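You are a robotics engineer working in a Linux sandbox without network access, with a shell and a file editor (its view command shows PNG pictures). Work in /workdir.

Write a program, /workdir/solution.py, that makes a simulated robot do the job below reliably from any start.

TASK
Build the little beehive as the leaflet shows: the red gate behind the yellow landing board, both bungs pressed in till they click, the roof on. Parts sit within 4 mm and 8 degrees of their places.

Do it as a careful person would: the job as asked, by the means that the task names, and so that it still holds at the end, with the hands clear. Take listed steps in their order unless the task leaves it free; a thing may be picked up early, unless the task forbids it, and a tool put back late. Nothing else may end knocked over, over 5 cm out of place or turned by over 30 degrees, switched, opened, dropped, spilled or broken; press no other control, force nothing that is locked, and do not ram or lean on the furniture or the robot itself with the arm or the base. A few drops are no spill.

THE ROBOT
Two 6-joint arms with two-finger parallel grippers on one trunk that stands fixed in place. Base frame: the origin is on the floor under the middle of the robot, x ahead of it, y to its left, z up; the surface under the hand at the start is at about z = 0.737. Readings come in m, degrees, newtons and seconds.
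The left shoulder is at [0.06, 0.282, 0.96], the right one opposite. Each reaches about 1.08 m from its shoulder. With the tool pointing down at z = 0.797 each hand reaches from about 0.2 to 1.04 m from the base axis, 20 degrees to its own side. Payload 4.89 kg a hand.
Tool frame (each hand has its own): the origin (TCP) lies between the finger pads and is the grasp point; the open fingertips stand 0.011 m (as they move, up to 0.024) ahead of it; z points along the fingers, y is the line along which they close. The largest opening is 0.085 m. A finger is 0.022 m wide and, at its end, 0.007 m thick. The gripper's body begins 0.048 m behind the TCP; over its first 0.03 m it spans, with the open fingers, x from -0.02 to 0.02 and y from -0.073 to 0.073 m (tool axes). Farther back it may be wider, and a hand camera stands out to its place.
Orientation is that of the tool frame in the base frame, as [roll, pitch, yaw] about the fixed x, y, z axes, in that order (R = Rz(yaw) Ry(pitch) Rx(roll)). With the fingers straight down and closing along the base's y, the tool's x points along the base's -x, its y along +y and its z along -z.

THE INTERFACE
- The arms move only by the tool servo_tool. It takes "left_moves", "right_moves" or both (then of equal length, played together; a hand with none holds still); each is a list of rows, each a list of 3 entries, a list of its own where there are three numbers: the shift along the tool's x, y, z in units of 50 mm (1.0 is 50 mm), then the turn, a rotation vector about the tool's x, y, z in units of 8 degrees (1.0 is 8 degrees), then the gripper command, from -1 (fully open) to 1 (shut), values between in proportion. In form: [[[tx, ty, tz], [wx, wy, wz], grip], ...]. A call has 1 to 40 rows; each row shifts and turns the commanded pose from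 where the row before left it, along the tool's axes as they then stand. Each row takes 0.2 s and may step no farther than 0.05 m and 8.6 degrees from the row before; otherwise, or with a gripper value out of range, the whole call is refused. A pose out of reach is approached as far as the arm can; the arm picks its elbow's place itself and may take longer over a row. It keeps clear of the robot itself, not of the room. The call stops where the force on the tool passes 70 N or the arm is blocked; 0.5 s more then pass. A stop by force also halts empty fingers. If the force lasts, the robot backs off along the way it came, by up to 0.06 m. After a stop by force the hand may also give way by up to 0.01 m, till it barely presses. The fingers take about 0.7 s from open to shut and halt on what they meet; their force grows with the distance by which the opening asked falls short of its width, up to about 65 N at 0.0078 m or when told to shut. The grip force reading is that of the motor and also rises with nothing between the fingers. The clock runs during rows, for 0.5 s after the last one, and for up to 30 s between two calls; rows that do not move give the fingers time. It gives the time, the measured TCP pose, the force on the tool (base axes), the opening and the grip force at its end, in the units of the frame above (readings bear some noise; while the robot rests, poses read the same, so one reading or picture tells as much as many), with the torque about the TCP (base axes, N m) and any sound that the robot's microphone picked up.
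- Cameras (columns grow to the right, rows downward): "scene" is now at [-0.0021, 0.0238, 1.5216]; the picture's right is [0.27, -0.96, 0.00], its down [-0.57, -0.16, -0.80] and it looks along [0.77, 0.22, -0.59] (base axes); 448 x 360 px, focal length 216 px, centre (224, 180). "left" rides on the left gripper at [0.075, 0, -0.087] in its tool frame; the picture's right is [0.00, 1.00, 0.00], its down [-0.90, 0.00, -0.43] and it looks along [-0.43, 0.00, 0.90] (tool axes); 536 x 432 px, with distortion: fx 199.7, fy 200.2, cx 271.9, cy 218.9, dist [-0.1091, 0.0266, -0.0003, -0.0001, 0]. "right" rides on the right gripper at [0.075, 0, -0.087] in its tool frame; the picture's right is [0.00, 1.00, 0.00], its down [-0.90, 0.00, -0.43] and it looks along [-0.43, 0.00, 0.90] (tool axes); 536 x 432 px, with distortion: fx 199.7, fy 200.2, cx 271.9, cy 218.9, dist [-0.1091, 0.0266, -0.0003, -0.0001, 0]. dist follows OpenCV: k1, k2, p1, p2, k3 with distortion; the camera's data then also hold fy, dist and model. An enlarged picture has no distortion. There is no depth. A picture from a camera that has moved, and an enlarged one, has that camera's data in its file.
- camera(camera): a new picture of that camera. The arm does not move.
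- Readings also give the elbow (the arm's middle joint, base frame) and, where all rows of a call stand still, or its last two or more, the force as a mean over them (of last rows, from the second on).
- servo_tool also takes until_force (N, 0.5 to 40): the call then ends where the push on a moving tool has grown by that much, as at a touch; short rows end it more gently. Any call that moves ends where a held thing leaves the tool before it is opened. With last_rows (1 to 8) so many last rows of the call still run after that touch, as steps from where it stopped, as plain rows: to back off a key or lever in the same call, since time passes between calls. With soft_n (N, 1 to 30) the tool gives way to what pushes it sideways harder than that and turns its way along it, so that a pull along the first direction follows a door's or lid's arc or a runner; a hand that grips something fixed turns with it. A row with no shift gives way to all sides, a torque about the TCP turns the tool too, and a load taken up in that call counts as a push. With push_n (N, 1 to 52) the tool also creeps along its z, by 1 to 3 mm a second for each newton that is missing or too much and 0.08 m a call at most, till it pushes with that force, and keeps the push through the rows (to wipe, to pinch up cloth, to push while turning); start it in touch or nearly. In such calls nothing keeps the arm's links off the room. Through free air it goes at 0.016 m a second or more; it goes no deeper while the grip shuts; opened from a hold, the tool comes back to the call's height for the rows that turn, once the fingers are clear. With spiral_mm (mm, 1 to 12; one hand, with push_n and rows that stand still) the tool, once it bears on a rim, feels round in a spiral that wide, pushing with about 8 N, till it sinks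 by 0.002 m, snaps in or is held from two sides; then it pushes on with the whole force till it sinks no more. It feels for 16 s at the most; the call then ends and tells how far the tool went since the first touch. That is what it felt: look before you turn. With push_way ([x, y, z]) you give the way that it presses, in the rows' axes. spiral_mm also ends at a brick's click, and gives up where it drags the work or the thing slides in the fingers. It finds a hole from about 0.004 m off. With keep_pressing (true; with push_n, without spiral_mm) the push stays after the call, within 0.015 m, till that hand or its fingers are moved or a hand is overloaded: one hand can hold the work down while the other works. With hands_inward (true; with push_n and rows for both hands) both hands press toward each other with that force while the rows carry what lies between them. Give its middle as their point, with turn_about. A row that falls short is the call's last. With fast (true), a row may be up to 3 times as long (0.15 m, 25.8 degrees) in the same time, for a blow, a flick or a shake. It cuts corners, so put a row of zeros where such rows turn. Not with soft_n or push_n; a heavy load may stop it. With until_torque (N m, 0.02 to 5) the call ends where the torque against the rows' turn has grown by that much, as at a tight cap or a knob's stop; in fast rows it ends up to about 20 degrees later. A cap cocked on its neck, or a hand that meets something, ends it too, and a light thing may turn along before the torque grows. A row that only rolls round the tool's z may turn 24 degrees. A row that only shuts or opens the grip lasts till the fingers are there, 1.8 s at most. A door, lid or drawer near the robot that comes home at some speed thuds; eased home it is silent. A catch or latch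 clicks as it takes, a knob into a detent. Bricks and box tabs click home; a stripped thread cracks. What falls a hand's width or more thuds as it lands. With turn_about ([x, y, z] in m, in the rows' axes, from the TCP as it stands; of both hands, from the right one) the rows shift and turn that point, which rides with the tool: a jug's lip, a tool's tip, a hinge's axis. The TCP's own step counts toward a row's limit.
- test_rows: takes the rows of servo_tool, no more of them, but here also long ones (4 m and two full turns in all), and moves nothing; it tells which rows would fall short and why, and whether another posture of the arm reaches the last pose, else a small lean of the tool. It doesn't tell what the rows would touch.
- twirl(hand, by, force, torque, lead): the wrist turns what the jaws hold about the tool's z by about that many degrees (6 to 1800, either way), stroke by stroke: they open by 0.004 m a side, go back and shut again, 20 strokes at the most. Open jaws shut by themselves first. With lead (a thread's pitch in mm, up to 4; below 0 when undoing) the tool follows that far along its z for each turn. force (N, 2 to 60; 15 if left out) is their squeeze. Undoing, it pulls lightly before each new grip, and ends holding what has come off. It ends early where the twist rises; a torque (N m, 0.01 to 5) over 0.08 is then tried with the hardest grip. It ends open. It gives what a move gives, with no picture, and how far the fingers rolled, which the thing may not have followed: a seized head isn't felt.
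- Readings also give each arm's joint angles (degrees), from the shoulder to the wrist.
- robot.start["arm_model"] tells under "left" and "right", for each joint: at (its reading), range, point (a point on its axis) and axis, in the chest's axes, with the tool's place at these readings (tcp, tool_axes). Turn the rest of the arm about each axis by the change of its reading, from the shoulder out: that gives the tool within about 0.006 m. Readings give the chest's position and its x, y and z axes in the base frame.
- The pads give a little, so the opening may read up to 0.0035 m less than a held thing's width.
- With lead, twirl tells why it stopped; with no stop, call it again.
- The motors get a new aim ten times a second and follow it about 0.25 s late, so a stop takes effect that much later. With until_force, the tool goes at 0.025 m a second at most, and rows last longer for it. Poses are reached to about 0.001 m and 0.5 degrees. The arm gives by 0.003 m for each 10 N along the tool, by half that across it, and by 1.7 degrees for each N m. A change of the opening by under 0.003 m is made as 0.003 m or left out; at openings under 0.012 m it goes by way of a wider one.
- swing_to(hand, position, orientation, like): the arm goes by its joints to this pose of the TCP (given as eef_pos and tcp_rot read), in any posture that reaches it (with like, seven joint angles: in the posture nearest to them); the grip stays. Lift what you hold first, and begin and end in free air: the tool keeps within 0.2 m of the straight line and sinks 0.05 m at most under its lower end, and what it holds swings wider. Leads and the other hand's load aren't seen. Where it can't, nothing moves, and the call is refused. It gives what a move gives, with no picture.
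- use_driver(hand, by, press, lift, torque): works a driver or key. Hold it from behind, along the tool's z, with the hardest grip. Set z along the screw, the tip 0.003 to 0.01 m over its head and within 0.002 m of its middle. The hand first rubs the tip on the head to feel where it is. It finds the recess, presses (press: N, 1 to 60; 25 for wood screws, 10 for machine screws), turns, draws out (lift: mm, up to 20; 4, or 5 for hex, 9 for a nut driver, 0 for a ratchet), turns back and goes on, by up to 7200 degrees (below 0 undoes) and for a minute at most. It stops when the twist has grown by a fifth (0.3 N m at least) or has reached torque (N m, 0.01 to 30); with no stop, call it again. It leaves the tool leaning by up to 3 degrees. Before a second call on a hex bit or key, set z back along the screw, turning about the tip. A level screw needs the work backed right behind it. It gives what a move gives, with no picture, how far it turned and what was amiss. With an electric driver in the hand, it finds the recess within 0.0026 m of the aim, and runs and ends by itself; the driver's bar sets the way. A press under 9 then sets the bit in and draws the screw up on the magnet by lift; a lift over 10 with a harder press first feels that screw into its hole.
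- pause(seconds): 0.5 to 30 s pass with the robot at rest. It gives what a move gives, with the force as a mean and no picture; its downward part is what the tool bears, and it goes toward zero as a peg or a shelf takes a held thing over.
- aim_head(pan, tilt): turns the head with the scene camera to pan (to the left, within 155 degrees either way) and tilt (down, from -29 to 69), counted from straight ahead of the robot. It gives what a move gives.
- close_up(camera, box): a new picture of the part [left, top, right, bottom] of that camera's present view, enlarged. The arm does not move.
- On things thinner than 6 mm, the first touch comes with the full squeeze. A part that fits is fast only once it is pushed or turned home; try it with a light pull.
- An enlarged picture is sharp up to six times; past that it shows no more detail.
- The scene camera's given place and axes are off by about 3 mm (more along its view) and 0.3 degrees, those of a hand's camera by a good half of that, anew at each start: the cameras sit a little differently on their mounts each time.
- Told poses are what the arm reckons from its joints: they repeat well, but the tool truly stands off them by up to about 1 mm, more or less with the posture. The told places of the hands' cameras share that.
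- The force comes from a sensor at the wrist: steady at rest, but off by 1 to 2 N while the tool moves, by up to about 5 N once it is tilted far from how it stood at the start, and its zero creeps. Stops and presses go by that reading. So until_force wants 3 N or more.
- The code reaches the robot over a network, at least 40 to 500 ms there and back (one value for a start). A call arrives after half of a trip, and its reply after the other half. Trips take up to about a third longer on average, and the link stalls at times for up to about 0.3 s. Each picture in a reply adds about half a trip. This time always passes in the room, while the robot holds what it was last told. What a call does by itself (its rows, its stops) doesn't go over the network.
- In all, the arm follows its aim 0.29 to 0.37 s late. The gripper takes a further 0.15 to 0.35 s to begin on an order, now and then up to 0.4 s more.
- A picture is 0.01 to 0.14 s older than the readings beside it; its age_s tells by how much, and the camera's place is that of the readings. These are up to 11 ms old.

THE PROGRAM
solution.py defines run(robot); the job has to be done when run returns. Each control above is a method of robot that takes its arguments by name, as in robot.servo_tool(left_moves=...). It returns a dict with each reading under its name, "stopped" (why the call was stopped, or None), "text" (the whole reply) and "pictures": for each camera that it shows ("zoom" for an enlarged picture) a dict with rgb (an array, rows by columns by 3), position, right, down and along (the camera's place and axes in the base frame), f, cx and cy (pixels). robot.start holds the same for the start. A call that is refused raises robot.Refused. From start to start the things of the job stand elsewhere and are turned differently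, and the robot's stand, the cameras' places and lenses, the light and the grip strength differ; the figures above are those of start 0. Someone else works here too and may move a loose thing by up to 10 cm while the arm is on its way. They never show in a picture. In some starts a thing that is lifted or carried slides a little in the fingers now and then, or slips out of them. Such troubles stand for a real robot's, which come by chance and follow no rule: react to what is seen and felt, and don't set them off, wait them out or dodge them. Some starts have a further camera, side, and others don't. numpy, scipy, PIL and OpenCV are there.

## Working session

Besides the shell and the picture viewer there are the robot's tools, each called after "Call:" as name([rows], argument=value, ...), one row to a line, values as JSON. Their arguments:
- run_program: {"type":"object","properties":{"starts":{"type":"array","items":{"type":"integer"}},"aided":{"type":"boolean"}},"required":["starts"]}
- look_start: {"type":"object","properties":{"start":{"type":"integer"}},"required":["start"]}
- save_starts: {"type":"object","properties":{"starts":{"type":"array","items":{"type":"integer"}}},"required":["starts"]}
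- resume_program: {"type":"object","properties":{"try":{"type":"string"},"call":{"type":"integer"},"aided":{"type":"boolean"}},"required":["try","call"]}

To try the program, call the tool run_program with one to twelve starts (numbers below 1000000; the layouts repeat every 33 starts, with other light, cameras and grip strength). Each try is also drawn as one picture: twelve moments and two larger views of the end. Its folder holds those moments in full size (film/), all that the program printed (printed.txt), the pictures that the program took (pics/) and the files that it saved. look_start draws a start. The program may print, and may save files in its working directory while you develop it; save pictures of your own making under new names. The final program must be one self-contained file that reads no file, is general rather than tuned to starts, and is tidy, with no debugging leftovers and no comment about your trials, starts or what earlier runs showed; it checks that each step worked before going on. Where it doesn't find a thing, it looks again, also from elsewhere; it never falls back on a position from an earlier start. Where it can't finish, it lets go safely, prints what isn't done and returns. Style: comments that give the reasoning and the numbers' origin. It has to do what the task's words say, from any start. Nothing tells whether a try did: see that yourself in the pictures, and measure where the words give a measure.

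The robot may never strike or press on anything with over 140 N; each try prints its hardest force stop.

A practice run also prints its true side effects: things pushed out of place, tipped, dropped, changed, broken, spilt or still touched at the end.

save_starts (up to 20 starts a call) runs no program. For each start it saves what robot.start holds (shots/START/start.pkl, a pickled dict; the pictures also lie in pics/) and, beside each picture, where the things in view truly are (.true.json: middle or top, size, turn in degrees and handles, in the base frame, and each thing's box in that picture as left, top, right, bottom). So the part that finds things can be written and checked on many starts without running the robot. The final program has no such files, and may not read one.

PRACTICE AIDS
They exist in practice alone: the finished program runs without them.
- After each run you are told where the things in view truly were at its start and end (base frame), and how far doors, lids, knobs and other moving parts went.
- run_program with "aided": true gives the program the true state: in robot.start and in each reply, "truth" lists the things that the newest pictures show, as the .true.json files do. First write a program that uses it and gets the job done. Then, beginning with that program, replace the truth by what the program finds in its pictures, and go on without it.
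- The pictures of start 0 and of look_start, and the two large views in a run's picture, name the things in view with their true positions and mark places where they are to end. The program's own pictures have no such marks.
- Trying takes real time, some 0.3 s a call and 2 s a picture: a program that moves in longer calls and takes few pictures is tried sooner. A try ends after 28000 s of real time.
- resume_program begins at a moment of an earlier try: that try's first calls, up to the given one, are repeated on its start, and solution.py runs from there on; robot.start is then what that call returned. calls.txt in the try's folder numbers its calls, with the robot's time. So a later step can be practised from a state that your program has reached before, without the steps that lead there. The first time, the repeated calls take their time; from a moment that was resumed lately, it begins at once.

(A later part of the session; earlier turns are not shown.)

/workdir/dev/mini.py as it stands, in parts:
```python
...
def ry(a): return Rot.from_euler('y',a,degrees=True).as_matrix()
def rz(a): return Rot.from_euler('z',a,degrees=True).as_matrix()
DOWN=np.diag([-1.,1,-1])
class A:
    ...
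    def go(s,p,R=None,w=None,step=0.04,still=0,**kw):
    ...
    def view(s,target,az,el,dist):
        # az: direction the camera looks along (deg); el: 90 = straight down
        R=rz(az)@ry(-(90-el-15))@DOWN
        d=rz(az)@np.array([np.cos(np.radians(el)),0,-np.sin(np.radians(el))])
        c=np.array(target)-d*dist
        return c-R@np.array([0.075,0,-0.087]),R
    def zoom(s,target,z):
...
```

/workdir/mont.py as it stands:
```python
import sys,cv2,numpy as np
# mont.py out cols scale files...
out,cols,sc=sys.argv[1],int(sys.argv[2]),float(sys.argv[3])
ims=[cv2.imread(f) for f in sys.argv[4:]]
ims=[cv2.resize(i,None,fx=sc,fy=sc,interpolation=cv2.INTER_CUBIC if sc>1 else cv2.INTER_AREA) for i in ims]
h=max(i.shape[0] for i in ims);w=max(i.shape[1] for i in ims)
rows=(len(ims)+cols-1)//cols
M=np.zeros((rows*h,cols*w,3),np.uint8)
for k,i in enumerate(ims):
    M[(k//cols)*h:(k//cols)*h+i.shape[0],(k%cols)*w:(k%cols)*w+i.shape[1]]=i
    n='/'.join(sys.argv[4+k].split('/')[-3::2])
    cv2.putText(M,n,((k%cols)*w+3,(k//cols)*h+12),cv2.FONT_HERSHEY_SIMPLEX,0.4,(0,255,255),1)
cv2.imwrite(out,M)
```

```bash
cd /workdir; D=runs/004_start16; ls $D; sed -n 2,9p $D/log.txt | cut -c1-520; grep -v ^zoom $D/log.txt | grep -v "None \[\]" | tail -n +3| cut -c1-400; python3 - <<'EOF'
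import pickle,cv2
P,T=pickle.load(open('/workdir/runs/004_start16/survey.pkl','rb'))
import os;os.makedirs('tmp/s',exist_ok=True)
for i,p in enumerate(P): cv2.imwrite(f'tmp/s/{i:02d}_{p["name"]}.png',p['rgb'][:,:,::-1])
EOF
python3 mont.py tmp/a.png 3 1.2 tmp/s/*hive* tmp/s/*crown* tmp/s/*bung*
```

```text
calls.txt
film
film.png
log.txt
pics
printed.txt
solution.py
survey.pkl
[0.5304, 0.1794, 1.0819] [-180.0, 0.0, -180.0]
right t 2.4 to [ 0.4  -0.5   1.15] err mm [-0.3  0.3  0.2] deg [-0.2 -0.2 -0. ] F [0.2, -0.7, 0.1] T [0.1, 0.03, -0.01] w 0.0851 0.1 None []
left t 3.4 to [0.5304 0.1794 1.0819] err mm [0. 0. 0.] deg [0. 0. 0.] F [-0.2, -0.2, -0.3] T [0.02, -0.04, -0.01] w 0.0851 0.0 None []
left t 5.6 to [0.753  0.097  1.0022] err mm [ 0.5628 -0.6     0.6243] deg [-0.02  0.1   0.1 ] F [-0.1, 0.3, 0.2] T [-0.04, -0.03, 0.01] w 0.0851 0.1 None []
left t 7.0 to [0.753  0.097  1.0022] err mm [-1.0372  0.3     0.0243] deg [-0.02 -0.    0.1 ] F [-0.3, 0.1, 0.2] T [0.0, -0.05, 0.0] w 0.0851 0.1 None []
zoom [114, 55, 429, 309] {'position': array([0.6985, 0.0967, 1.1042]), 'right': array([ 0.0012,  1.    , -0.0012]), 'down': array([ 0.9766, -0.0009,  0.2151]), 'along': array([ 0.2151, -0.0014, -0.9766]), 'f': 303.7, 'cx': 268.5, 'cy': 281.5, 'age_s': 0.036, 'cam': 'left'} (434, 536, 3) in tool [ 0.0751 -0.0007 -0.0874] [-0.4293 -0.001   0.9032] [0.0003 1.     0.0013]
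zoom [324, 106, 413, 178] {'position': array([0.6985, 0.0967, 1.1042]), 'right': array([ 0.0012,  1.    , -0.0012]), 'down': array([ 0.9766, -0.0009,  0.2151]), 'along': array([ 0.2151, -0.0014, -0.9766]), 'f': 1063.3, 'cx': -280.9, 'cy': 652.6, 'age_s': 0.027, 'cam': 'left'} (434, 536, 3) in tool [ 0.0751 -0.0007 -0.0874] [-0.4293 -0.001   0.9032] [0.0003 1.     0.0013]
left t 8.6 to [0.752  0.0973 1.0022] err mm [0.1 0.  0. ] deg [0. 0. 0.] F [0.0, 0.4, 0.2] T [-0.06, 0.0, 0.01] w 0.0851 0.1 None []
left t 56.8 to [0.6705 0.274  0.8412] err mm [-0.2271 -0.8    30.7634] deg [0.48 0.5  0.1 ] F [-0.8, 1.0, 4.2] T [-0.2, 0.0, -0.03] w 0.0855 1.0 stopped in row 5 (left hand): the force on the tool passed its limit at 111 N (the readings are from after the stop); the commanded pose is now the measured one ['stops so far: 1, the hardest at 111 N', 'stopped in row 5 (left hand): the force on the tool
left t 58.7 to [0.6703 0.2732 1.    ] err mm [ 0.2 -0.8 -0.9] deg [-0.2 -0.1  0. ] F [-0.2, -0.1, 0.0] T [0.01, -0.04, -0.01] w 0.0851 0.0 None ['stops so far: 1, the hardest at 111 N']
left t 61.3 to [0.5532 0.274  1.    ] err mm [-0.8806 -0.5     0.7   ] deg [-0.02 -0.    0.36] F [0.0, -2.6, -0.2] T [0.2, -0.06, 0.22] w 0.0851 0.1 None ['stops so far: 1, the hardest at 111 N']
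left t 63.5 to [0.5532 0.274  0.8255] err mm [ 0.3194  0.     -0.5611] deg [-0.18 -0.   -0.36] F [0.0, -2.0, 0.1] T [0.17, 0.0, 0.16] w 0.0851 0.1 None ['stops so far: 1, the hardest at 111 N']
left t 65.6 to [0.5535 0.274  1.    ] err mm [-0.2  0.   0.4] deg [-0.   0.1 -0. ] F [-0.1, -2.6, -1.0] T [0.23, -0.14, 0.21] w 0.0851 0.0 None ['stops so far: 1, the hardest at 111 N']
left t 68.3 to [0.6041 0.061  1.    ] err mm [-0.6311 -0.2     0.2   ] deg [-0.2 -0.2 -0. ] F [0.0, 0.2, 0.2] T [-0.02, 0.02, 0.0] w 0.0851 0.0 None ['stops so far: 1, the hardest at 111 N']
left t 69.9 to [0.6041 0.061  0.9242] err mm [ 0.3689 -0.1    -0.5123] deg [ 0.28 -0.1   0.1 ] F [-0.8, 0.4, 0.7] T [-0.04, -0.14, 0.02] w 0.0851 0.0 None ['stops so far: 1, the hardest at 111 N']
left t 71.4 to [0.6045 0.0609 1.    ] err mm [ 0.2 -0.2  0.4] deg [-0.  -0.1  0. ] F [0.4, 0.1, -0.4] T [0.01, 0.05, 0.01] w 0.0851 0.0 None ['stops so far: 1, the hardest at 111 N']
left t 73.8 to [0.4745 0.061  1.    ] err mm [-0.4672 -0.1     0.8   ] deg [0.11 0.1  0.26] F [0.2, -2.7, -0.9] T [0.23, -0.1, 0.22] w 0.0851 0.1 None ['stops so far: 1, the hardest at 111 N']
left t 75.9 to [0.4745 0.061  0.8805] err mm [ 0.2328 -0.1    -0.5068] deg [-0.3  0.3  0. ] F [0.1, -2.2, -0.1] T [0.2, -0.02, 0.17] w 0.0851 0.0 None ['stops so far: 1, the hardest at 111 N']
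left t 77.6 to [0.4747 0.0609 1.    ] err mm [-0.1  0.1  0.5] deg [-0.1  0.   0. ] F [-0.1, -2.6, -0.8] T [0.24, -0.12, 0.21] w 0.0851 0.1 None ['stops so far: 1, the hardest at 111 N']
left t 80.7 to [0.5543 0.1277 1.    ] err mm [-0.5376  0.1252 -0.2   ] deg [-0.24 -0.2   0.08] F [0.1, -1.2, -0.4] T [0.05, -0.01, -0.04] w 0.0851 0.0 None ['stops so far: 1, the hardest at 111 N']
left t 82.5 to [0.5543 0.1277 0.8938] err mm [ 0.1624 -0.1748  0.35  ] deg [ 0.2 -0.1  0. ] F [0.2, -1.3, -0.3] T [0.08, 0.01, -0.03] w 0.0851 0.2 None ['stops so far: 1, the hardest at 111 N']
left t 84.3 to [0.5545 0.1275 1.05  ] err mm [-0.3  0.1 -0.6] deg [-0.06  0.1  -0.08] F [0.4, -0.6, -0.5] T [-0.01, 0.01, -0.06] w 0.0851 0.1 None ['stops so far: 1, the hardest at 111 N']
left t 87.6 to [0.4  0.5  1.15] err mm [ 0.8 -0.7 -0.1] deg [ 0.4 -0.4  0.2] F [-0.3, -0.4, -0.1] T [0.06, -0.04, -0.01] w 0.0851 0.1 None ['stops so far: 1, the hardest at 111 N']
right t 88.6 to [ 0.3997 -0.4997  1.1502] err mm [ 0.4 -0.4 -0.3] deg [0.1 0.2 0. ] F [-0.1, -0.8, 0.0] T [0.12, -0.01, 0.0] w 0.0851 0.0 None ['stops so far: 1, the hardest at 111 N']
right t 91.6 to [ 0.6244 -0.2003  1.    ] err mm [-0.3092  1.13   -0.7   ] deg [ 0.32  0.1  -0.1 ] F [-0.4, 0.1, 0.1] T [-0.04, -0.1, -0.02] w 0.0851 0.0 None ['stops so far: 1, the hardest at 111 N']
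right t 93.0 to [ 0.6244 -0.2003  0.9762] err mm [-0.3092 -1.27   -0.1879] deg [ 0.12  0.1  -0.1 ] F [-0.7, 0.3, 0.4] T [-0.04, -0.14, -0.01] w 0.0851 0.2 None ['stops so far: 1, the hardest at 111 N']
right t 94.3 to [ 0.6241 -0.2016  1.    ] err mm [-0.1  0.1  1. ] deg [-0.38 -0.1  -0.1 ] F [-0.4, 0.4, 0.4] T [-0.04, -0.07, -0.03] w 0.0851 0.1 None ['stops so far: 1, the hardest at 111 N']
right t 96.7 to [ 0.4368 -0.1773  1.    ] err mm [-0.1264  0.6977 -0.5   ] deg [ 0.15 -0.    0.35] F [3.4, -2.4, -1.5] T [0.2, 0.16, 0.34] w 0.0851 0.1 None ['stops so far: 1, the hardest at 111 N']
right t 98.3 to [ 0.4368 -0.1773  0.9395] err mm [ 0.5736 -0.3023 -0.0147] deg [-0.07  0.1  -0.07] F [3.1, -3.1, -1.6] T [0.28, 0.15, 0.43] w 0.0851 0.1 None ['stops so far: 1, the hardest at 111 N']
right t 99.8 to [ 0.4374 -0.1776  1.    ] err mm [ 0.3  0.1 -0.4] deg [ 0.   0.1 -0. ] F [2.5, -3.1, -1.7] T [0.25, 0.05, 0.41] w 0.0851 0.1 None ['stops so far: 1, the hardest at 111 N']
right t 103.0 to [ 0.5684 -0.2979  1.    ] err mm [-0.7646  0.3073  2.2   ] deg [ 0.1  -0.   -0.17] F [0.8, -0.5, 0.0] T [0.08, 0.13, 0.04] w 0.0851 0.0 None ['stops so far: 1, the hardest at 111 N']
right t 104.4 to [ 0.5684 -0.2979  0.9723] err mm [ 0.6354 -0.5927 -0.8878] deg [ 0.05 -0.   -0.09] F [1.3, -0.2, -0.2] T [0.06, 0.19, 0.08] w 0.0851 0.0 None ['stops so far: 1, the hardest at 111 N']
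right t 105.7 to [ 0.569  -0.2985  1.    ] err mm [-0.1  0.3 -0.1] deg [ 0.1  0.1 -0. ] F [0.9, -0.4, -0.1] T [0.08, 0.14, 0.03] w 0.0851 0.1 None ['stops so far: 1, the hardest at 111 N']
right t 108.3 to [ 0.6064 -0.2097  1.    ] err mm [-0.231   0.6826 -0.2   ] deg [-0.2 -0.   0. ] F [-0.3, -0.3, -0.3] T [0.06, -0.05, -0.04] w 0.0851 0.0 None ['stops so far: 1, the hardest at 111 N']
right t 109.8 to [ 0.6064 -0.2097  0.9791] err mm [-0.031  -0.4174  0.4885] deg [-0.08  0.1   0.1 ] F [-0.3, -0.2, 0.7] T [0.01, -0.04, -0.05] w 0.0851 0.0 None ['stops so far: 1, the hardest at 111 N']
right t 111.1 to [ 0.6064 -0.2101  1.    ] err mm [-0.3 -0.1 -0.3] deg [0. 0. 0.] F [-0.4, 0.1, 0.3] T [-0.01, -0.06, -0.06] w 0.0851 0.0 None ['stops so far: 1, the hardest at 111 N']
right t 115.9 to [ 0.5573 -0.1471  1.    ] err mm [-0.1667  0.2024 -0.1   ] deg [-0.22  0.2   0.2 ] F [0.2, -0.5, 0.0] T [0.08, 0.01, -0.01] w 0.0851 0.0 None ['stops so far: 1, the hardest at 111 N']
right t 117.5 to [ 0.5573 -0.1471  0.9411] err mm [0.5333 0.1024 0.1518] deg [ 0.09 -0.4   0.1 ] F [-0.4, -0.1, 0.0] T [0.02, -0.06, -0.01] w 0.0851 0.1 None ['stops so far: 1, the hardest at 111 N']
right t 119.0 to [ 0.5578 -0.147   1.    ] err mm [ 0.3 -0.2 -0.1] deg [0. 0. 0.] F [0.2, -0.2, -0.3] T [0.0, 0.02, -0.05] w 0.0851 0.0 None ['stops so far: 1, the hardest at 111 N']
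right t 121.6 to [ 0.4331 -0.1269  1.    ] err mm [-0.2834 -1.3454  1.1   ] deg [-0.25  0.4   0.2 ] F [4.2, -4.2, -2.9] T [0.22, -0.1, 0.62] w 0.0851 0.1 None ['stops so far: 1, the hardest at 111 N']
right t 123.7 to [ 0.4331 -0.1269  0.8764] err mm [ 0.8166 -0.1454 -0.6921] deg [-0.06 -0.2  -0.15] F [4.2, -3.7, -1.7] T [0.2, 0.04, 0.58] w 0.0851 0.0 None ['stops so far: 1, the hardest at 111 N']
right t 125.5 to [ 0.4339 -0.127   1.    ] err mm [-0.7 -0.3  0.3] deg [ 0.01  0.1  -0.05] F [4.6, -3.5, -3.0] T [0.18, -0.1, 0.52] w 0.0851 0.1 None ['stops so far: 1, the hardest at 111 N']
right t 127.0 to [ 0.4267 -0.2261  1.    ] err mm [0.2216 0.4681 0.    ] deg [ 0.03 -0.1  -0.13] F [4.9, -3.8, -2.3] T [0.17, -0.03, 0.6] w 0.0851 0.1 None ['stops so far: 1, the hardest at 111 N']
right t 128.8 to [ 0.4267 -0.2261  0.9074] err mm [-0.0784 -0.0319 -0.2079] deg [ 0.03 -0.    0.3 ] F [4.5, -4.3, -2.7] T [0.17, -0.11, 0.67] w 0.0851 0.0 None ['stops so far: 1, the hardest at 111 N']
right t 130.6 to [ 0.4266 -0.2261  1.    ] err mm [ 0.3 -0.1  0.7] deg [-0.1  0.  -0. ] F [4.2, -4.0, -2.4] T [0.17, -0.11, 0.65] w 0.0851 0.0 None ['stops so far: 1, the hardest at 111 N']
right t 134.2 to [ 0.8836 -0.0582  1.    ] err mm [-0.5828  0.8739 -0.9   ] deg [ 0.18 -0.1  -0.2 ] F [0.4, -0.4, 0.6] T [0.06, 0.08, 0.01] w 0.0851 0.1 None ['stops so far: 1, the hardest at 111 N']
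right t 135.6 to [ 0.8836 -0.0582  0.993 ] err mm [ 0.4172 -0.5261 -0.3817] deg [ 0.18 -0.   -0.2 ] F [0.8, -0.5, 0.2] T [0.05, 0.11, 0.01] w 0.0851 0.1 None ['stops so far: 1, the hardest at 111 N']
right t 136.9 to [ 0.884  -0.0587  1.    ] err mm [0.3 0.2 0.2] deg [-0.  -0.1  0. ] F [0.3, -0.7, -0.2] T [0.08, 0.04, 0.02] w 0.0851 0.0 None ['stops so far: 1, the hardest at 111 N']
right t 138.8 to [ 0.7937 -0.066   1.    ] err mm [-0.1144  0.5363  0.7   ] deg [ 0.1  -0.1   0.17] F [2.4, -2.3, -0.8] T [0.28, 0.23, 0.28] w 0.0851 0.1 None ['stops so far: 1, the hardest at 111 N']
right t 140.2 to [ 0.7937 -0.066   0.9843] err mm [-0.2144  0.6363 -0.5878] deg [0.1  0.1  0.17] F [1.8, -2.1, -1.0] T [0.26, 0.13, 0.25] w 0.0851 0.1 None ['stops so far: 1, the hardest at 111 N']
right t 141.5 to [ 0.7935 -0.0654  1.    ] err mm [ 0.3 -0.6  0.3] deg [0. 0. 0.] F [1.9, -1.7, -1.3] T [0.21, 0.13, 0.2] w 0.0851 0.1 None ['stops so far: 1, the hardest at 111 N']
right t 143.7 to [ 0.8381 -0.159   1.    ] err mm [-0.3889  0.0371 -0.3   ] deg [-0.2 -0.2 -0. ] F [1.1, -0.4, -0.8] T [0.12, 0.13, 0.09] w 0.0851 0.0 None ['stops so far: 1, the hardest at 111 N']
right t 145.1 to [ 0.8381 -0.159   0.9984] err mm [ 0.8111  0.1371 -0.13  ] deg [-0.15 -0.1   0.09] F [1.3, -0.4, -0.7] T [0.1, 0.17, 0.11] w 0.0851 0.1 None ['stops so far: 1, the hardest at 111 N']
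right t 146.4 to [ 0.8389 -0.1589  1.    ] err mm [-0.2  0.   0. ] deg [0. 0. 0.] F [1.6, -1.2, -0.5] T [0.19, 0.19, 0.14] w 0.0851 0.0 None ['stops so far: 1, the hardest at 111 N']
right t 149.0 to [ 0.9188 -0.1619  1.    ] err mm [-8.0344 -0.4229 -0.3   ] deg [-1.3  -2.55 -4.43] F [0.2, -0.2, 0.1] T [0.01, 0.04, 0.01] w 0.0851 0.0 None ['right hand out of reach, approached as far as the arm can: row 8 (row 8: joint 3 at its end (1 is at the shoulder); short by 0.008 m and 5.0 degrees)', 'stops so far: 1, the hardest at 111 N']
right t 150.2 to [ 0.9188 -0.1619  0.9548] err mm [-3.8344 -0.5229 10.2778] deg [-0.31 -0.8  -1.2 ] F [0.0, -0.2, 0.4] T [0.03, 0.0, 0.01] w 0.0851 0.1 None ['right hand out of reach, approached as far as the arm can: row 2 (row 2: joint 3 at its end (1 is at the shoulder); short by 0.011 m and 2.0 degrees)', 'stops so far: 1, the hardest at 111 N']
```

View /workdir/tmp/a.png

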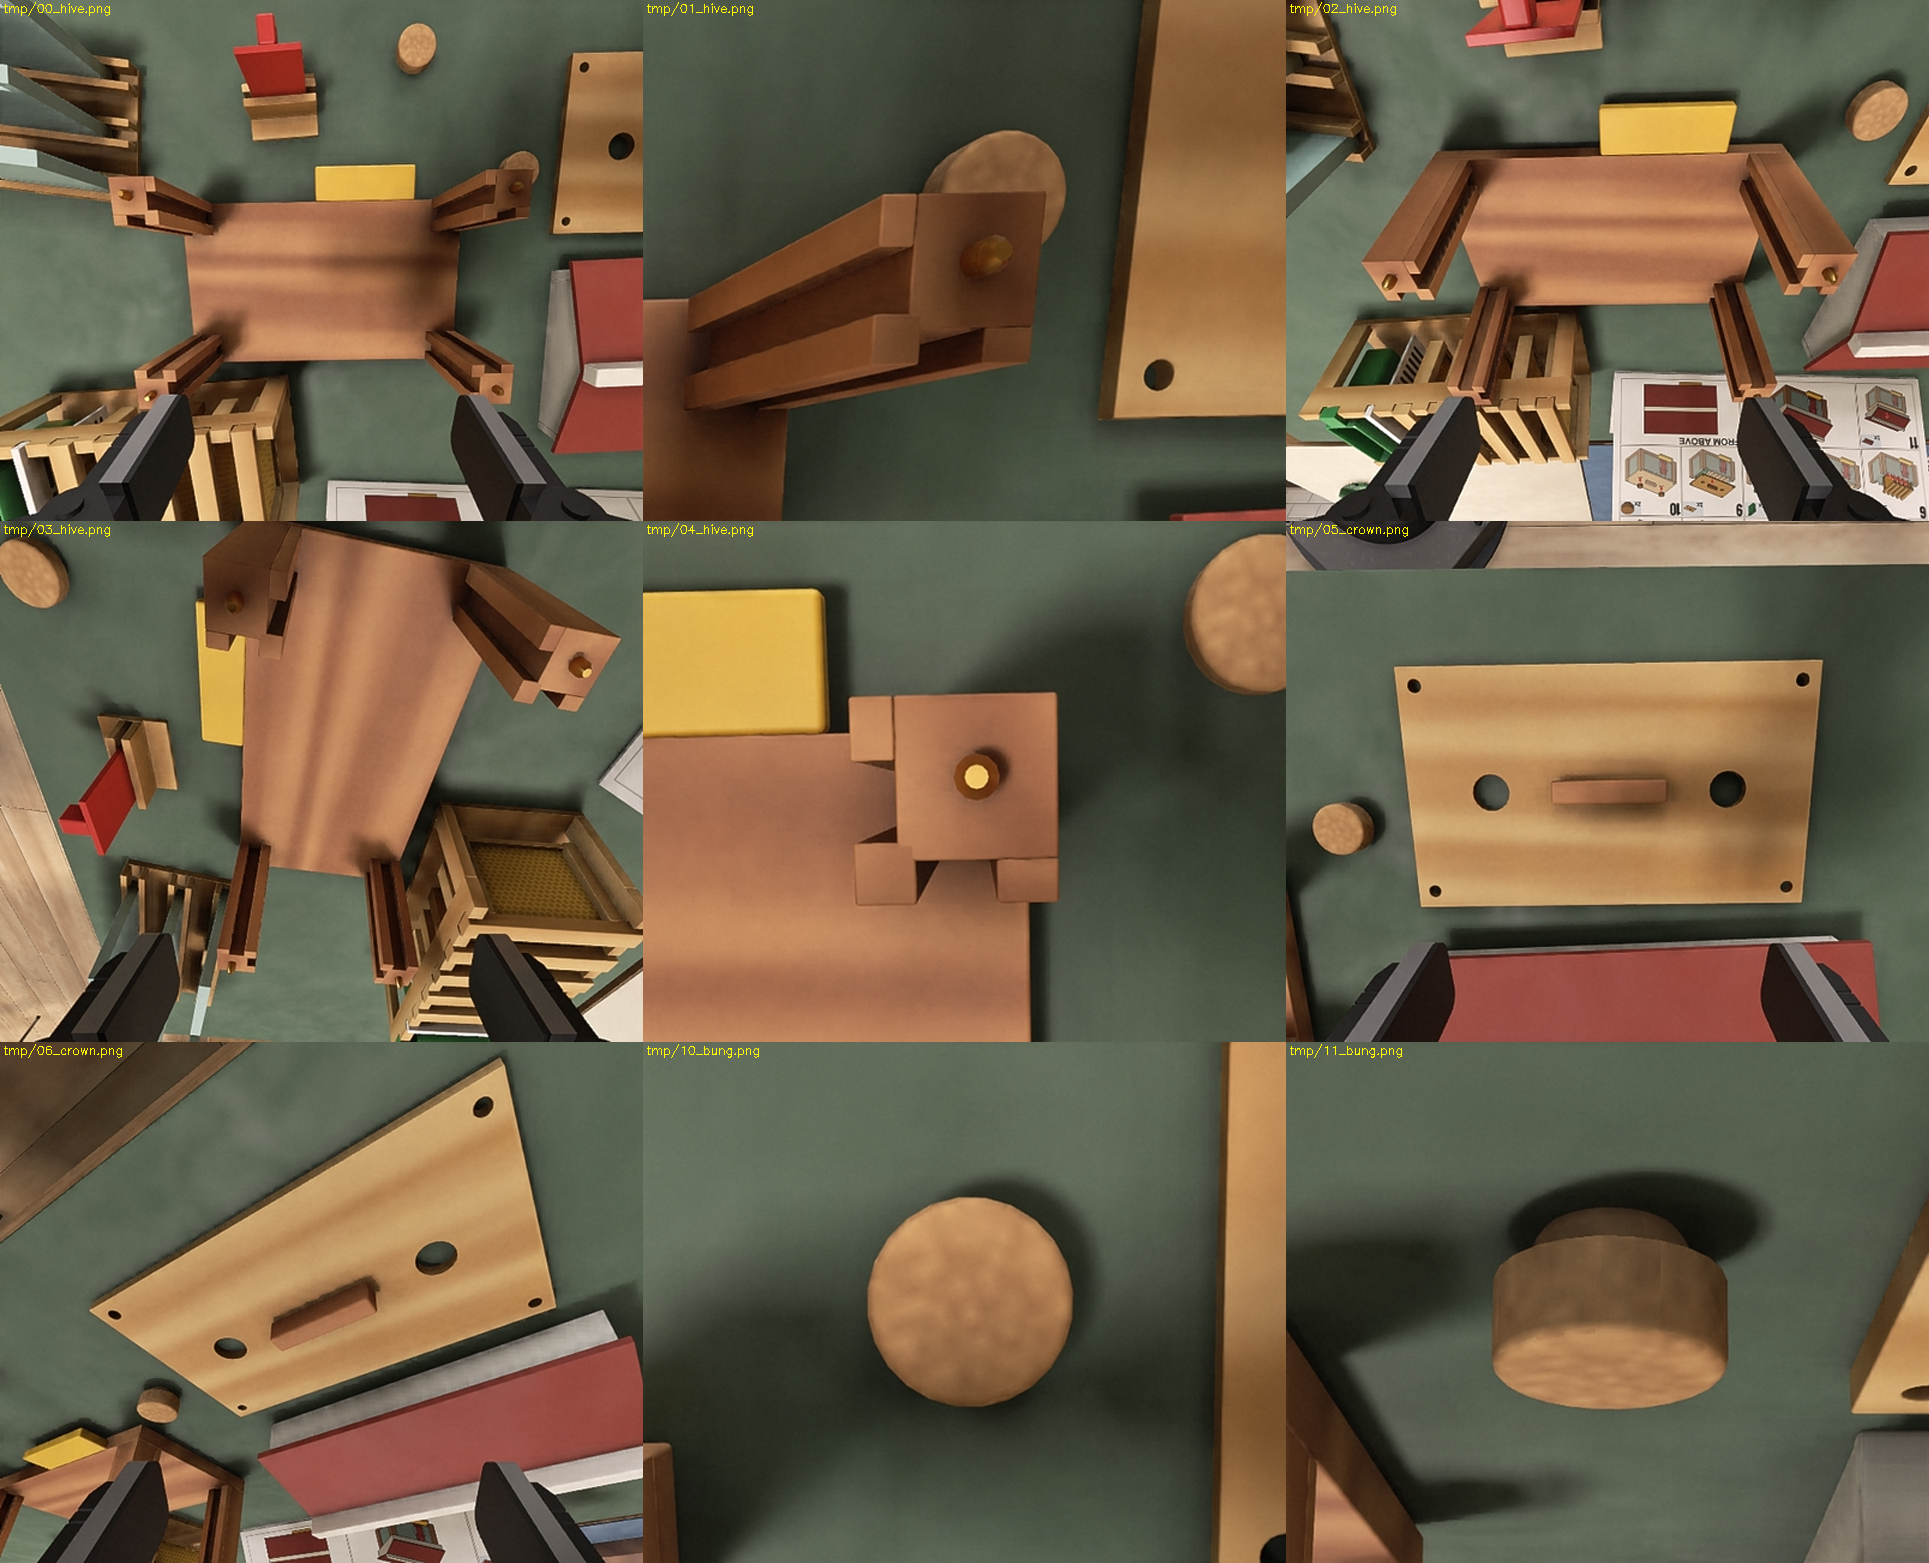

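```bash
cd /workdir; python3 - <<'EOF'
import cv2,glob
for f in glob.glob('tmp/s/*.png'): cv2.imwrite(f,cv2.imread(f)[::-1,::-1])
EOF
python3 mont.py tmp/a.png 3 1.1 tmp/s/*roof* tmp/s/*gate* tmp/s/2[2-4]*frames*;python3 mont.py tmp/b.png 3 1.1 tmp/s/*walls* tmp/s/25*
```

```text
(no output)
```

View /workdir/tmp/a.png

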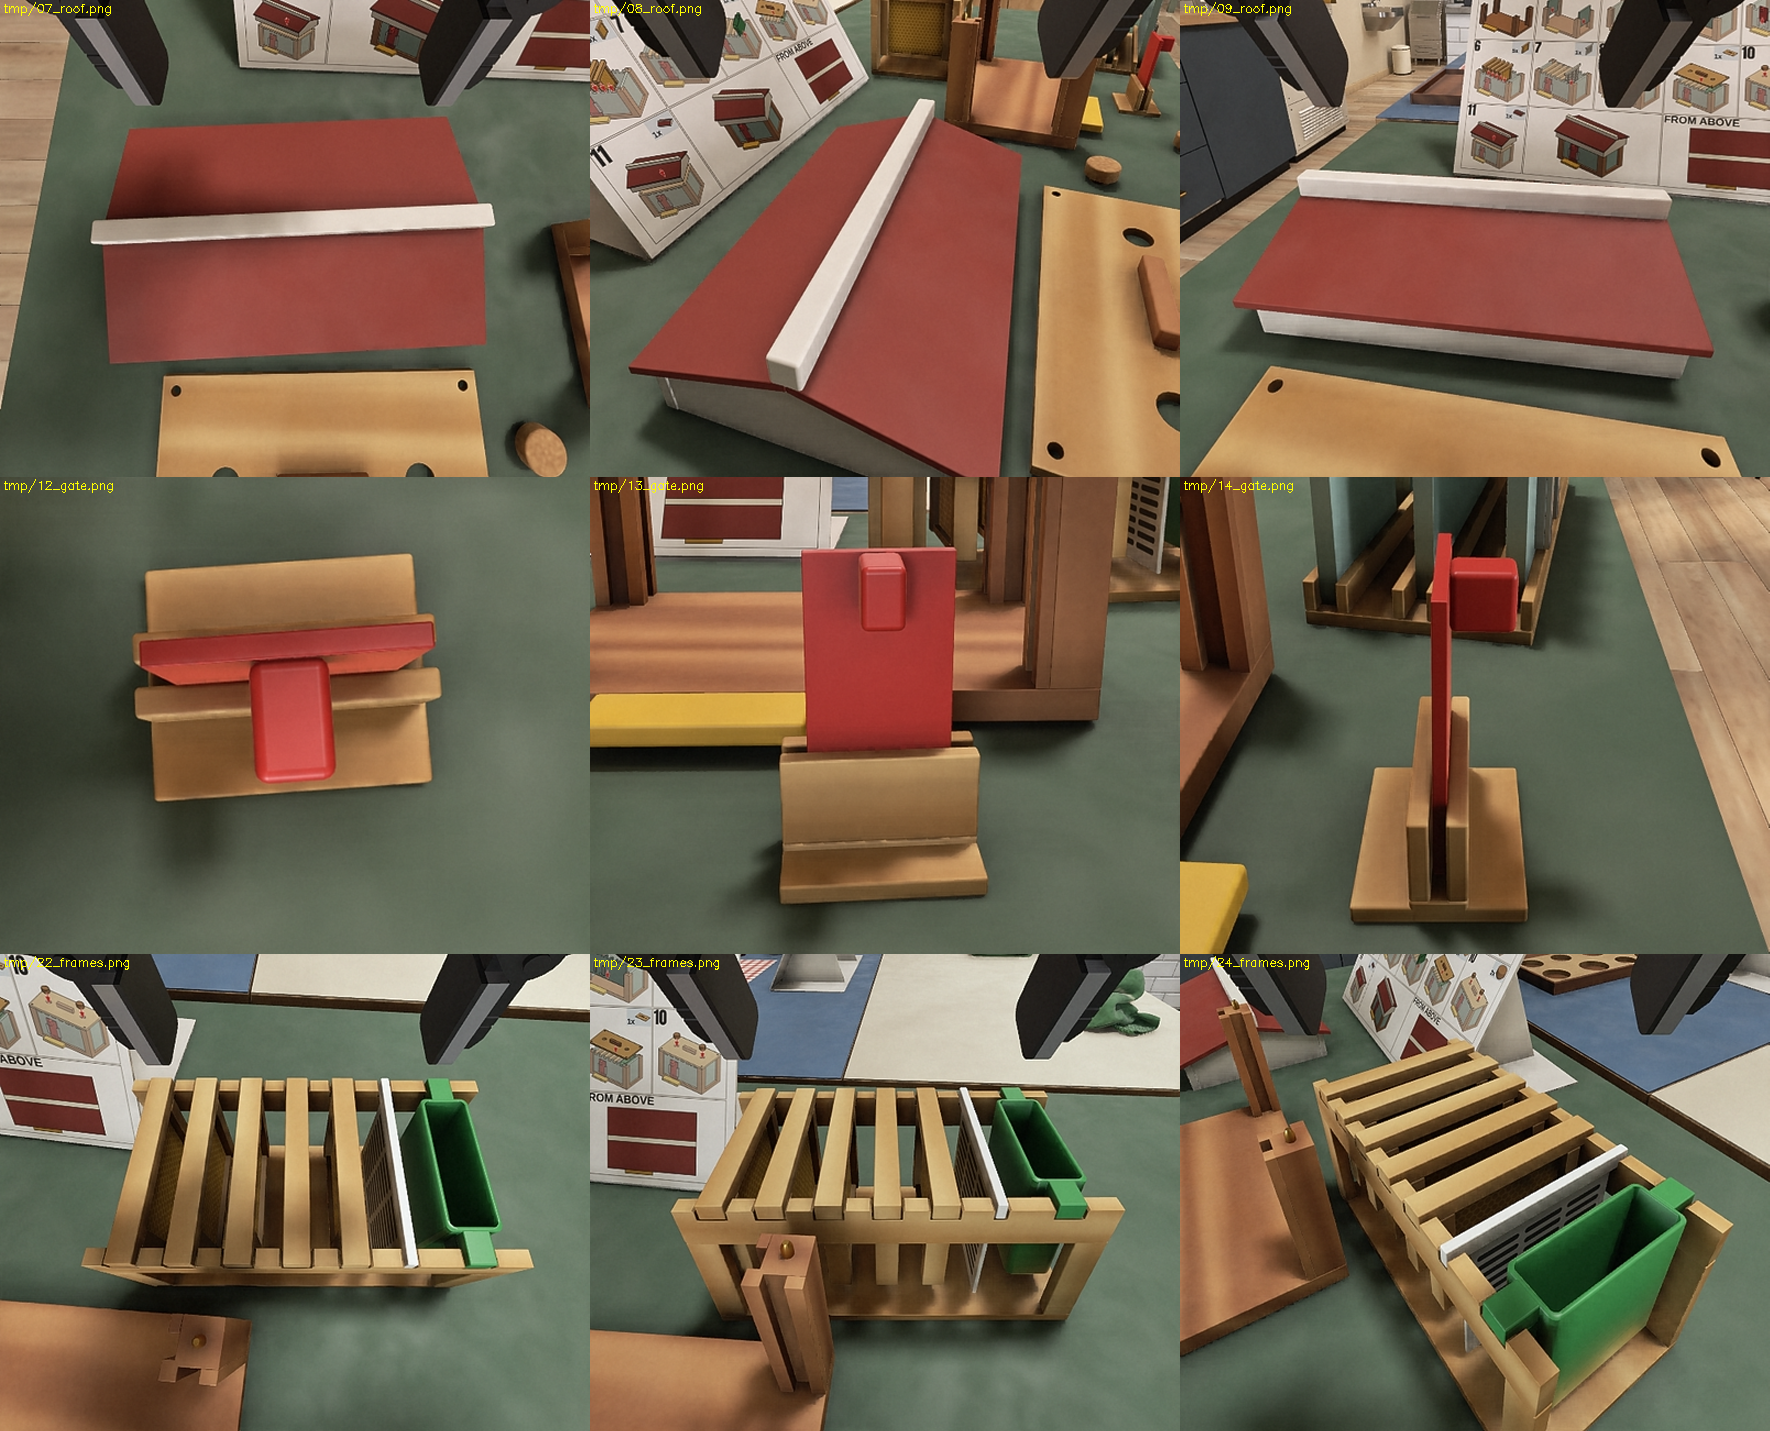

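View /workdir/tmp/b.png

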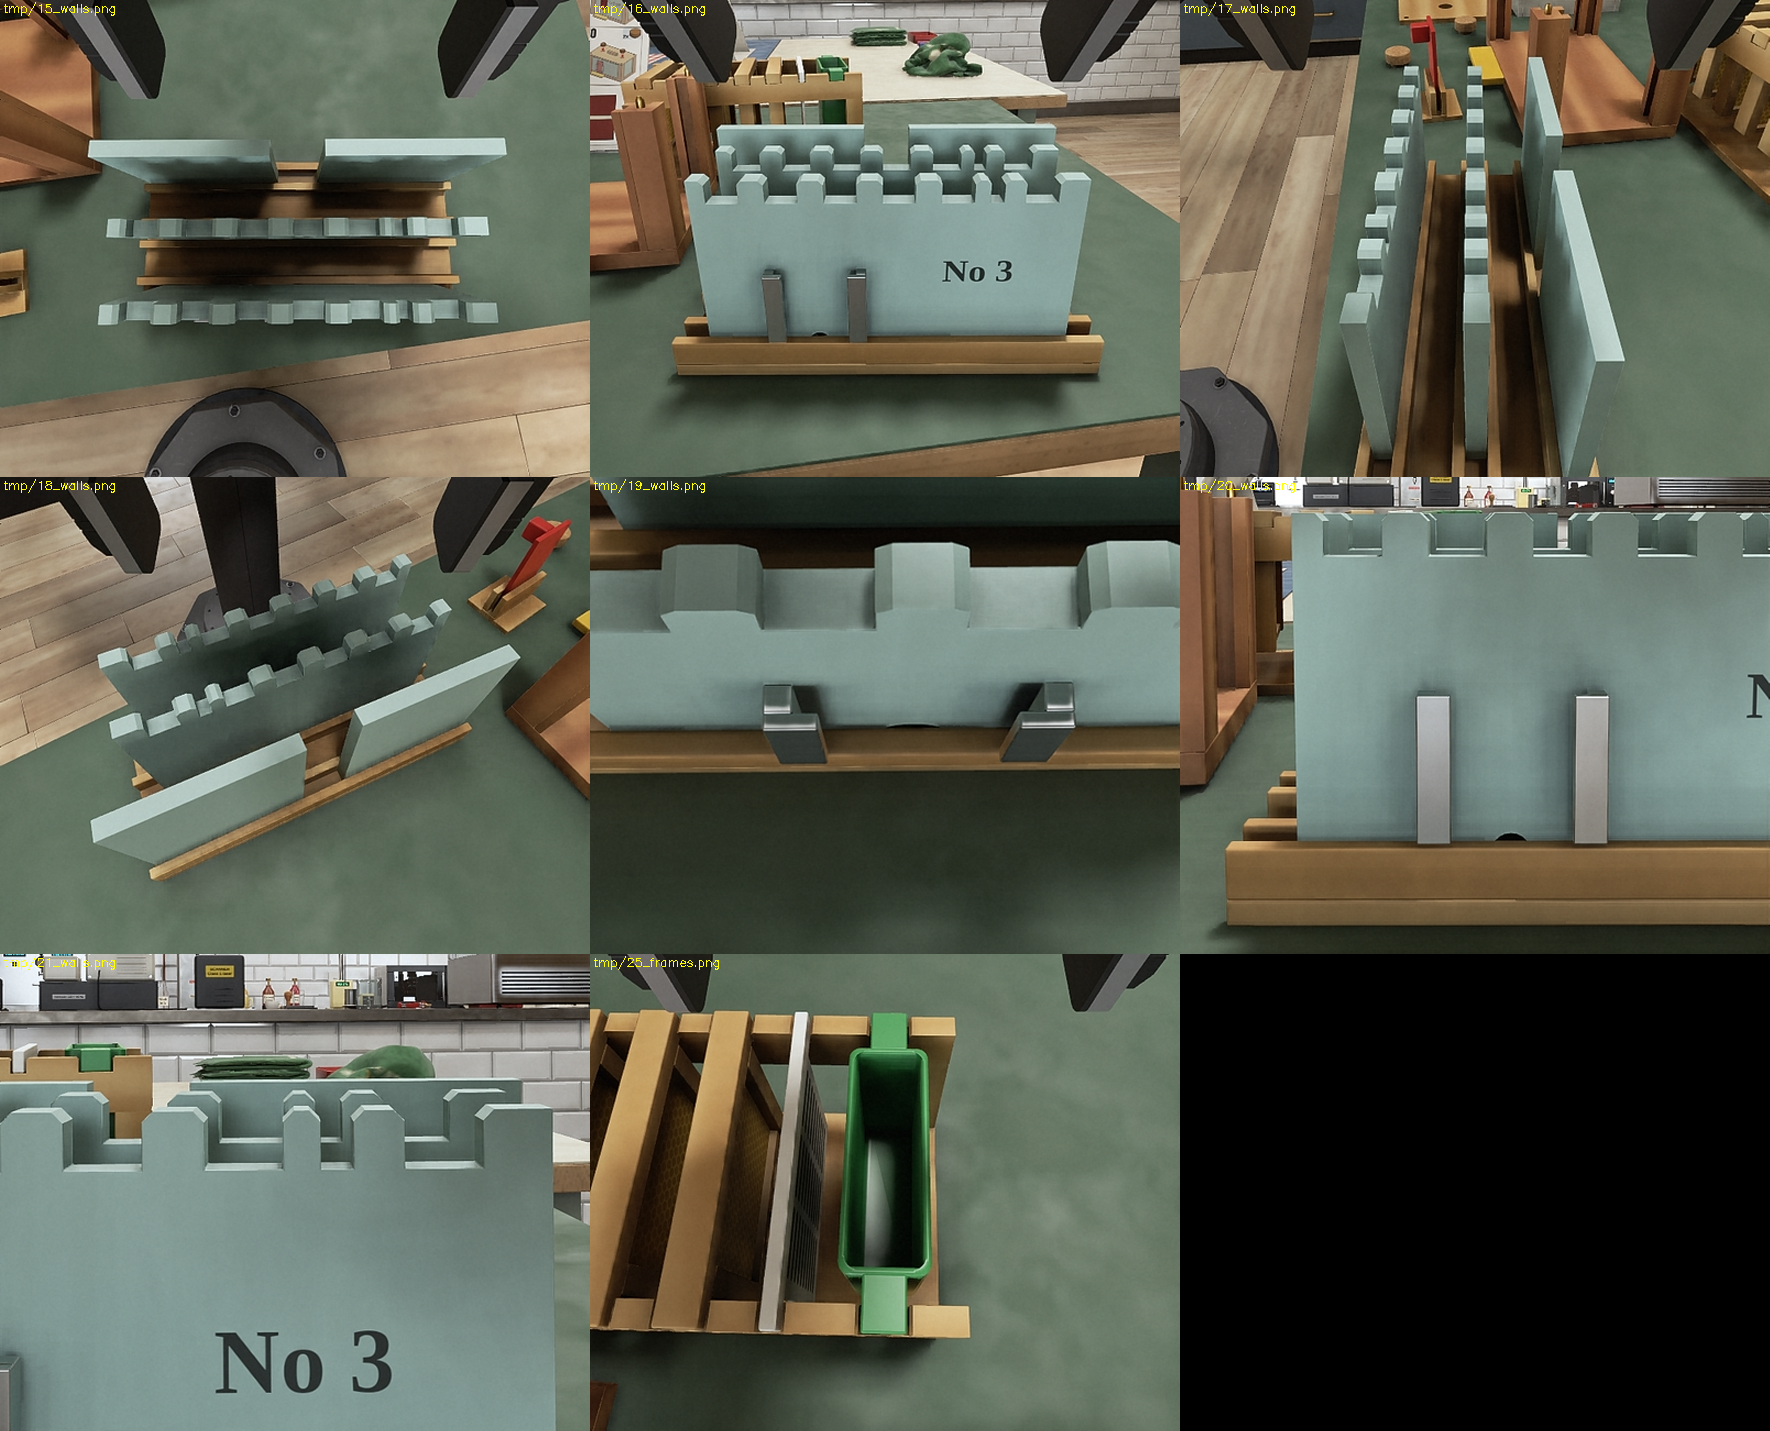

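```bash
cd /workdir; sed -i "s/        s.up(r)\$/        s.up(r);pm,Rm=s.p,s.R/; s/,\[l for l in r\['text'\].*\$/,[l for l in r['text'].split('\\\\n') if not l.startswith(('t:','left_','right_','chest','head','left j','right j','stops so'))])\n        if 'measured one' not in r['text'] and 'short by' not in r['text']: s.p,s.R=p,R/" dev/mini.py
cat dev/mini.py > solution.py; cat >> solution.py <<'EOF'
def run(robot):
    T={}
    for t in robot.start['truth']: T.setdefault(t['name'],[]).append(t)
    L=A(robot,'left');Rr=A(robot,'right')
    P=[]
    h=T['hive floor'][0];H=rz(h['yaw']);c=np.array(h['centre'])+H@[0,0.015,0];c[2]=h['foot_top_z'][0]
    p=c+H@[-0.114,-0.061,0.125]
    R=rz(h['yaw']+90)@DOWN
    L.go(p+[0,0,0.08],R,w=0.05);L.go(p,step=0.02,until_force=8);L.go(p,w=0,still=4)
    L.go(p+[0,0,0.01],step=0.003,still=4);L.go(p,step=0.003,still=4)
    L.go(p+[-0.065,0,0],step=0.005);
    c2=c+[-0.065,0,0]
    for k in range(1,5):
        L.go(c2+rz(-9*k)@(p-c),rz(-9*k)@R,step=0.005)
    L.go(L.p,w=0.05,still=4);L.go(L.p+[0,0,0.15])
    L.go([0.45,0.3,1.1],DOWN)
    e=T['end wall'][1];c=np.array(e['centre']);c[2]=e['foot_top_z'][1]
    R=rz(e['yaw']+180)@DOWN
    Rr.go(c+[0,0,0.1],R,w=0.035);Rr.go(c+[0,0,0.03],still=2);P.append(Rr.zoom(c,1.3))
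    Rr.go(c+[0,0,-0.005],step=0.01,until_force=8);Rr.go(Rr.p,w=0,still=3)
    Rr.go(Rr.p+[0,0,0.05],step=0.01,still=3);Rr.go(Rr.p+[0,0,0.15],still=3);P.append(Rr.zoom(Rr.p-[0,0,0.05],1.3))
    robot.camera(camera='right')
    # bring hands together
    Rr.go([0.55,-0.08,1.1],rz(90)@ry(-45)@DOWN,still=3)
    L.go([0.55,0.15,1.1],rz(-90)@ry(-45)@DOWN,w=0.05,still=3)
    P.append(L.zoom(Rr.p,1.3))
    for y in(0.1,0.05,0.02,0,-0.02,-0.04):
        r=L.go([0.55,y,1.1],until_force=5)
        if r['stopped']:break
    robot.close_up(camera='scene',box=[200,120,360,250])
    L.go([0.55,0.15,1.1])
    Rr.go([0.55,-0.08,1.1],rz(90)@DOWN,still=3)
    L.go([0.55,0.15,1.1],rz(-90)@DOWN)
    for y in(0.1,0.07,0.05,0.03,0.02,0.01,0,-0.01):
        r=L.go([0.55,y,1.1],until_force=5)
        if r['stopped']:break
    robot.close_up(camera='scene',box=[200,100,360,230])
    L.go([0.55,0.3,1.1])
    # look at the right gripper with the left camera
    for az in(0,90):
        L.go([0.55,0.35,1.15],rz(-90)@ry(-60)@DOWN)
        Rr.go([0.55,-0.15,1.1],rz(az)@DOWN,still=2)
        p,R=L.view(Rr.p+[0,0,0.07],-90,0,0.4);L.go(p,R,w=0.085,still=2);q=L.zoom(Rr.p+[0,0,0.07],2.2);q['other']=(Rr.p,Rr.R);P.append(q)
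    pickle.dump((P,robot.start['truth']),open('survey.pkl','wb'))
EOF
```

```text
(no output)
```

Call:
run_program(starts=[12], aided=true)

```text
start 12: the program ran to its end; ended at 108 s after 50 calls; force stops 0; side effects: hive end is still touched; picture: runs/005_start12/film.png
truly, at the start (base frame, m): hive floor middle [0.844, 0.152, 0.808], turned -93.0 degrees; end wall middle [0.713, -0.118, 0.803], turned -102.0 degrees; end wall middle [0.685, -0.251, 0.803], turned -102.0 degrees; plain long wall middle [0.655, -0.175, 0.803], turned -102.0 degrees; numbered long wall middle [0.607, -0.165, 0.803], turned -102.0 degrees; entrance gate middle [0.623, 0.089, 0.79], turned -126.0 degrees; wax frame middle [0.881, -0.047, 0.814], turned -110.0 degrees; wax frame middle [0.87, -0.079, 0.814], turned -110.0 degrees; wax frame middle [0.858, -0.111, 0.814], turned -110.0 degrees; wax frame middle [0.846, -0.143, 0.814], turned -110.0 degrees; wax frame middle [0.835, -0.175, 0.814], turned -110.0 degrees; queen excluder middle [0.824, -0.205, 0.808], turned -110.0 degrees; syrup feeder middle [0.81, -0.242, 0.814], turned -110.0 degrees; crown board middle [0.711, 0.518, 0.749], turned -90.0 degrees; hive roof middle [0.925, 0.449, 0.779], turned -92.0 degrees; cork bung middle [0.656, 0.266, 0.747], turned -152.0 degrees
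truly, at the end (base frame, m): hive floor middle [0.784, 0.161, 0.808], turned -128.0 degrees; end wall middle [0.713, -0.118, 0.803], turned -102.0 degrees; end wall middle [0.551, -0.15, 1.048], turned -90.0 degrees; plain long wall middle [0.655, -0.175, 0.803], turned -102.0 degrees; numbered long wall middle [0.607, -0.165, 0.803], turned -102.0 degrees; entrance gate middle [0.615, 0.09, 0.79], turned -116.0 degrees; wax frame middle [0.881, -0.047, 0.814], turned -110.0 degrees; wax frame middle [0.87, -0.079, 0.814], turned -110.0 degrees; wax frame middle [0.858, -0.111, 0.814], turned -110.0 degrees; wax frame middle [0.846, -0.143, 0.814], turned -110.0 degrees; wax frame middle [0.835, -0.175, 0.814], turned -110.0 degrees; queen excluder middle [0.824, -0.205, 0.808], turned -110.0 degrees; syrup feeder middle [0.81, -0.242, 0.814], turned -110.0 degrees; crown board middle [0.711, 0.518, 0.749], turned -90.0 degrees; hive roof middle [0.925, 0.449, 0.779], turned -92.0 degrees; cork bung middle [0.656, 0.266, 0.747], turned -152.0 degrees
```

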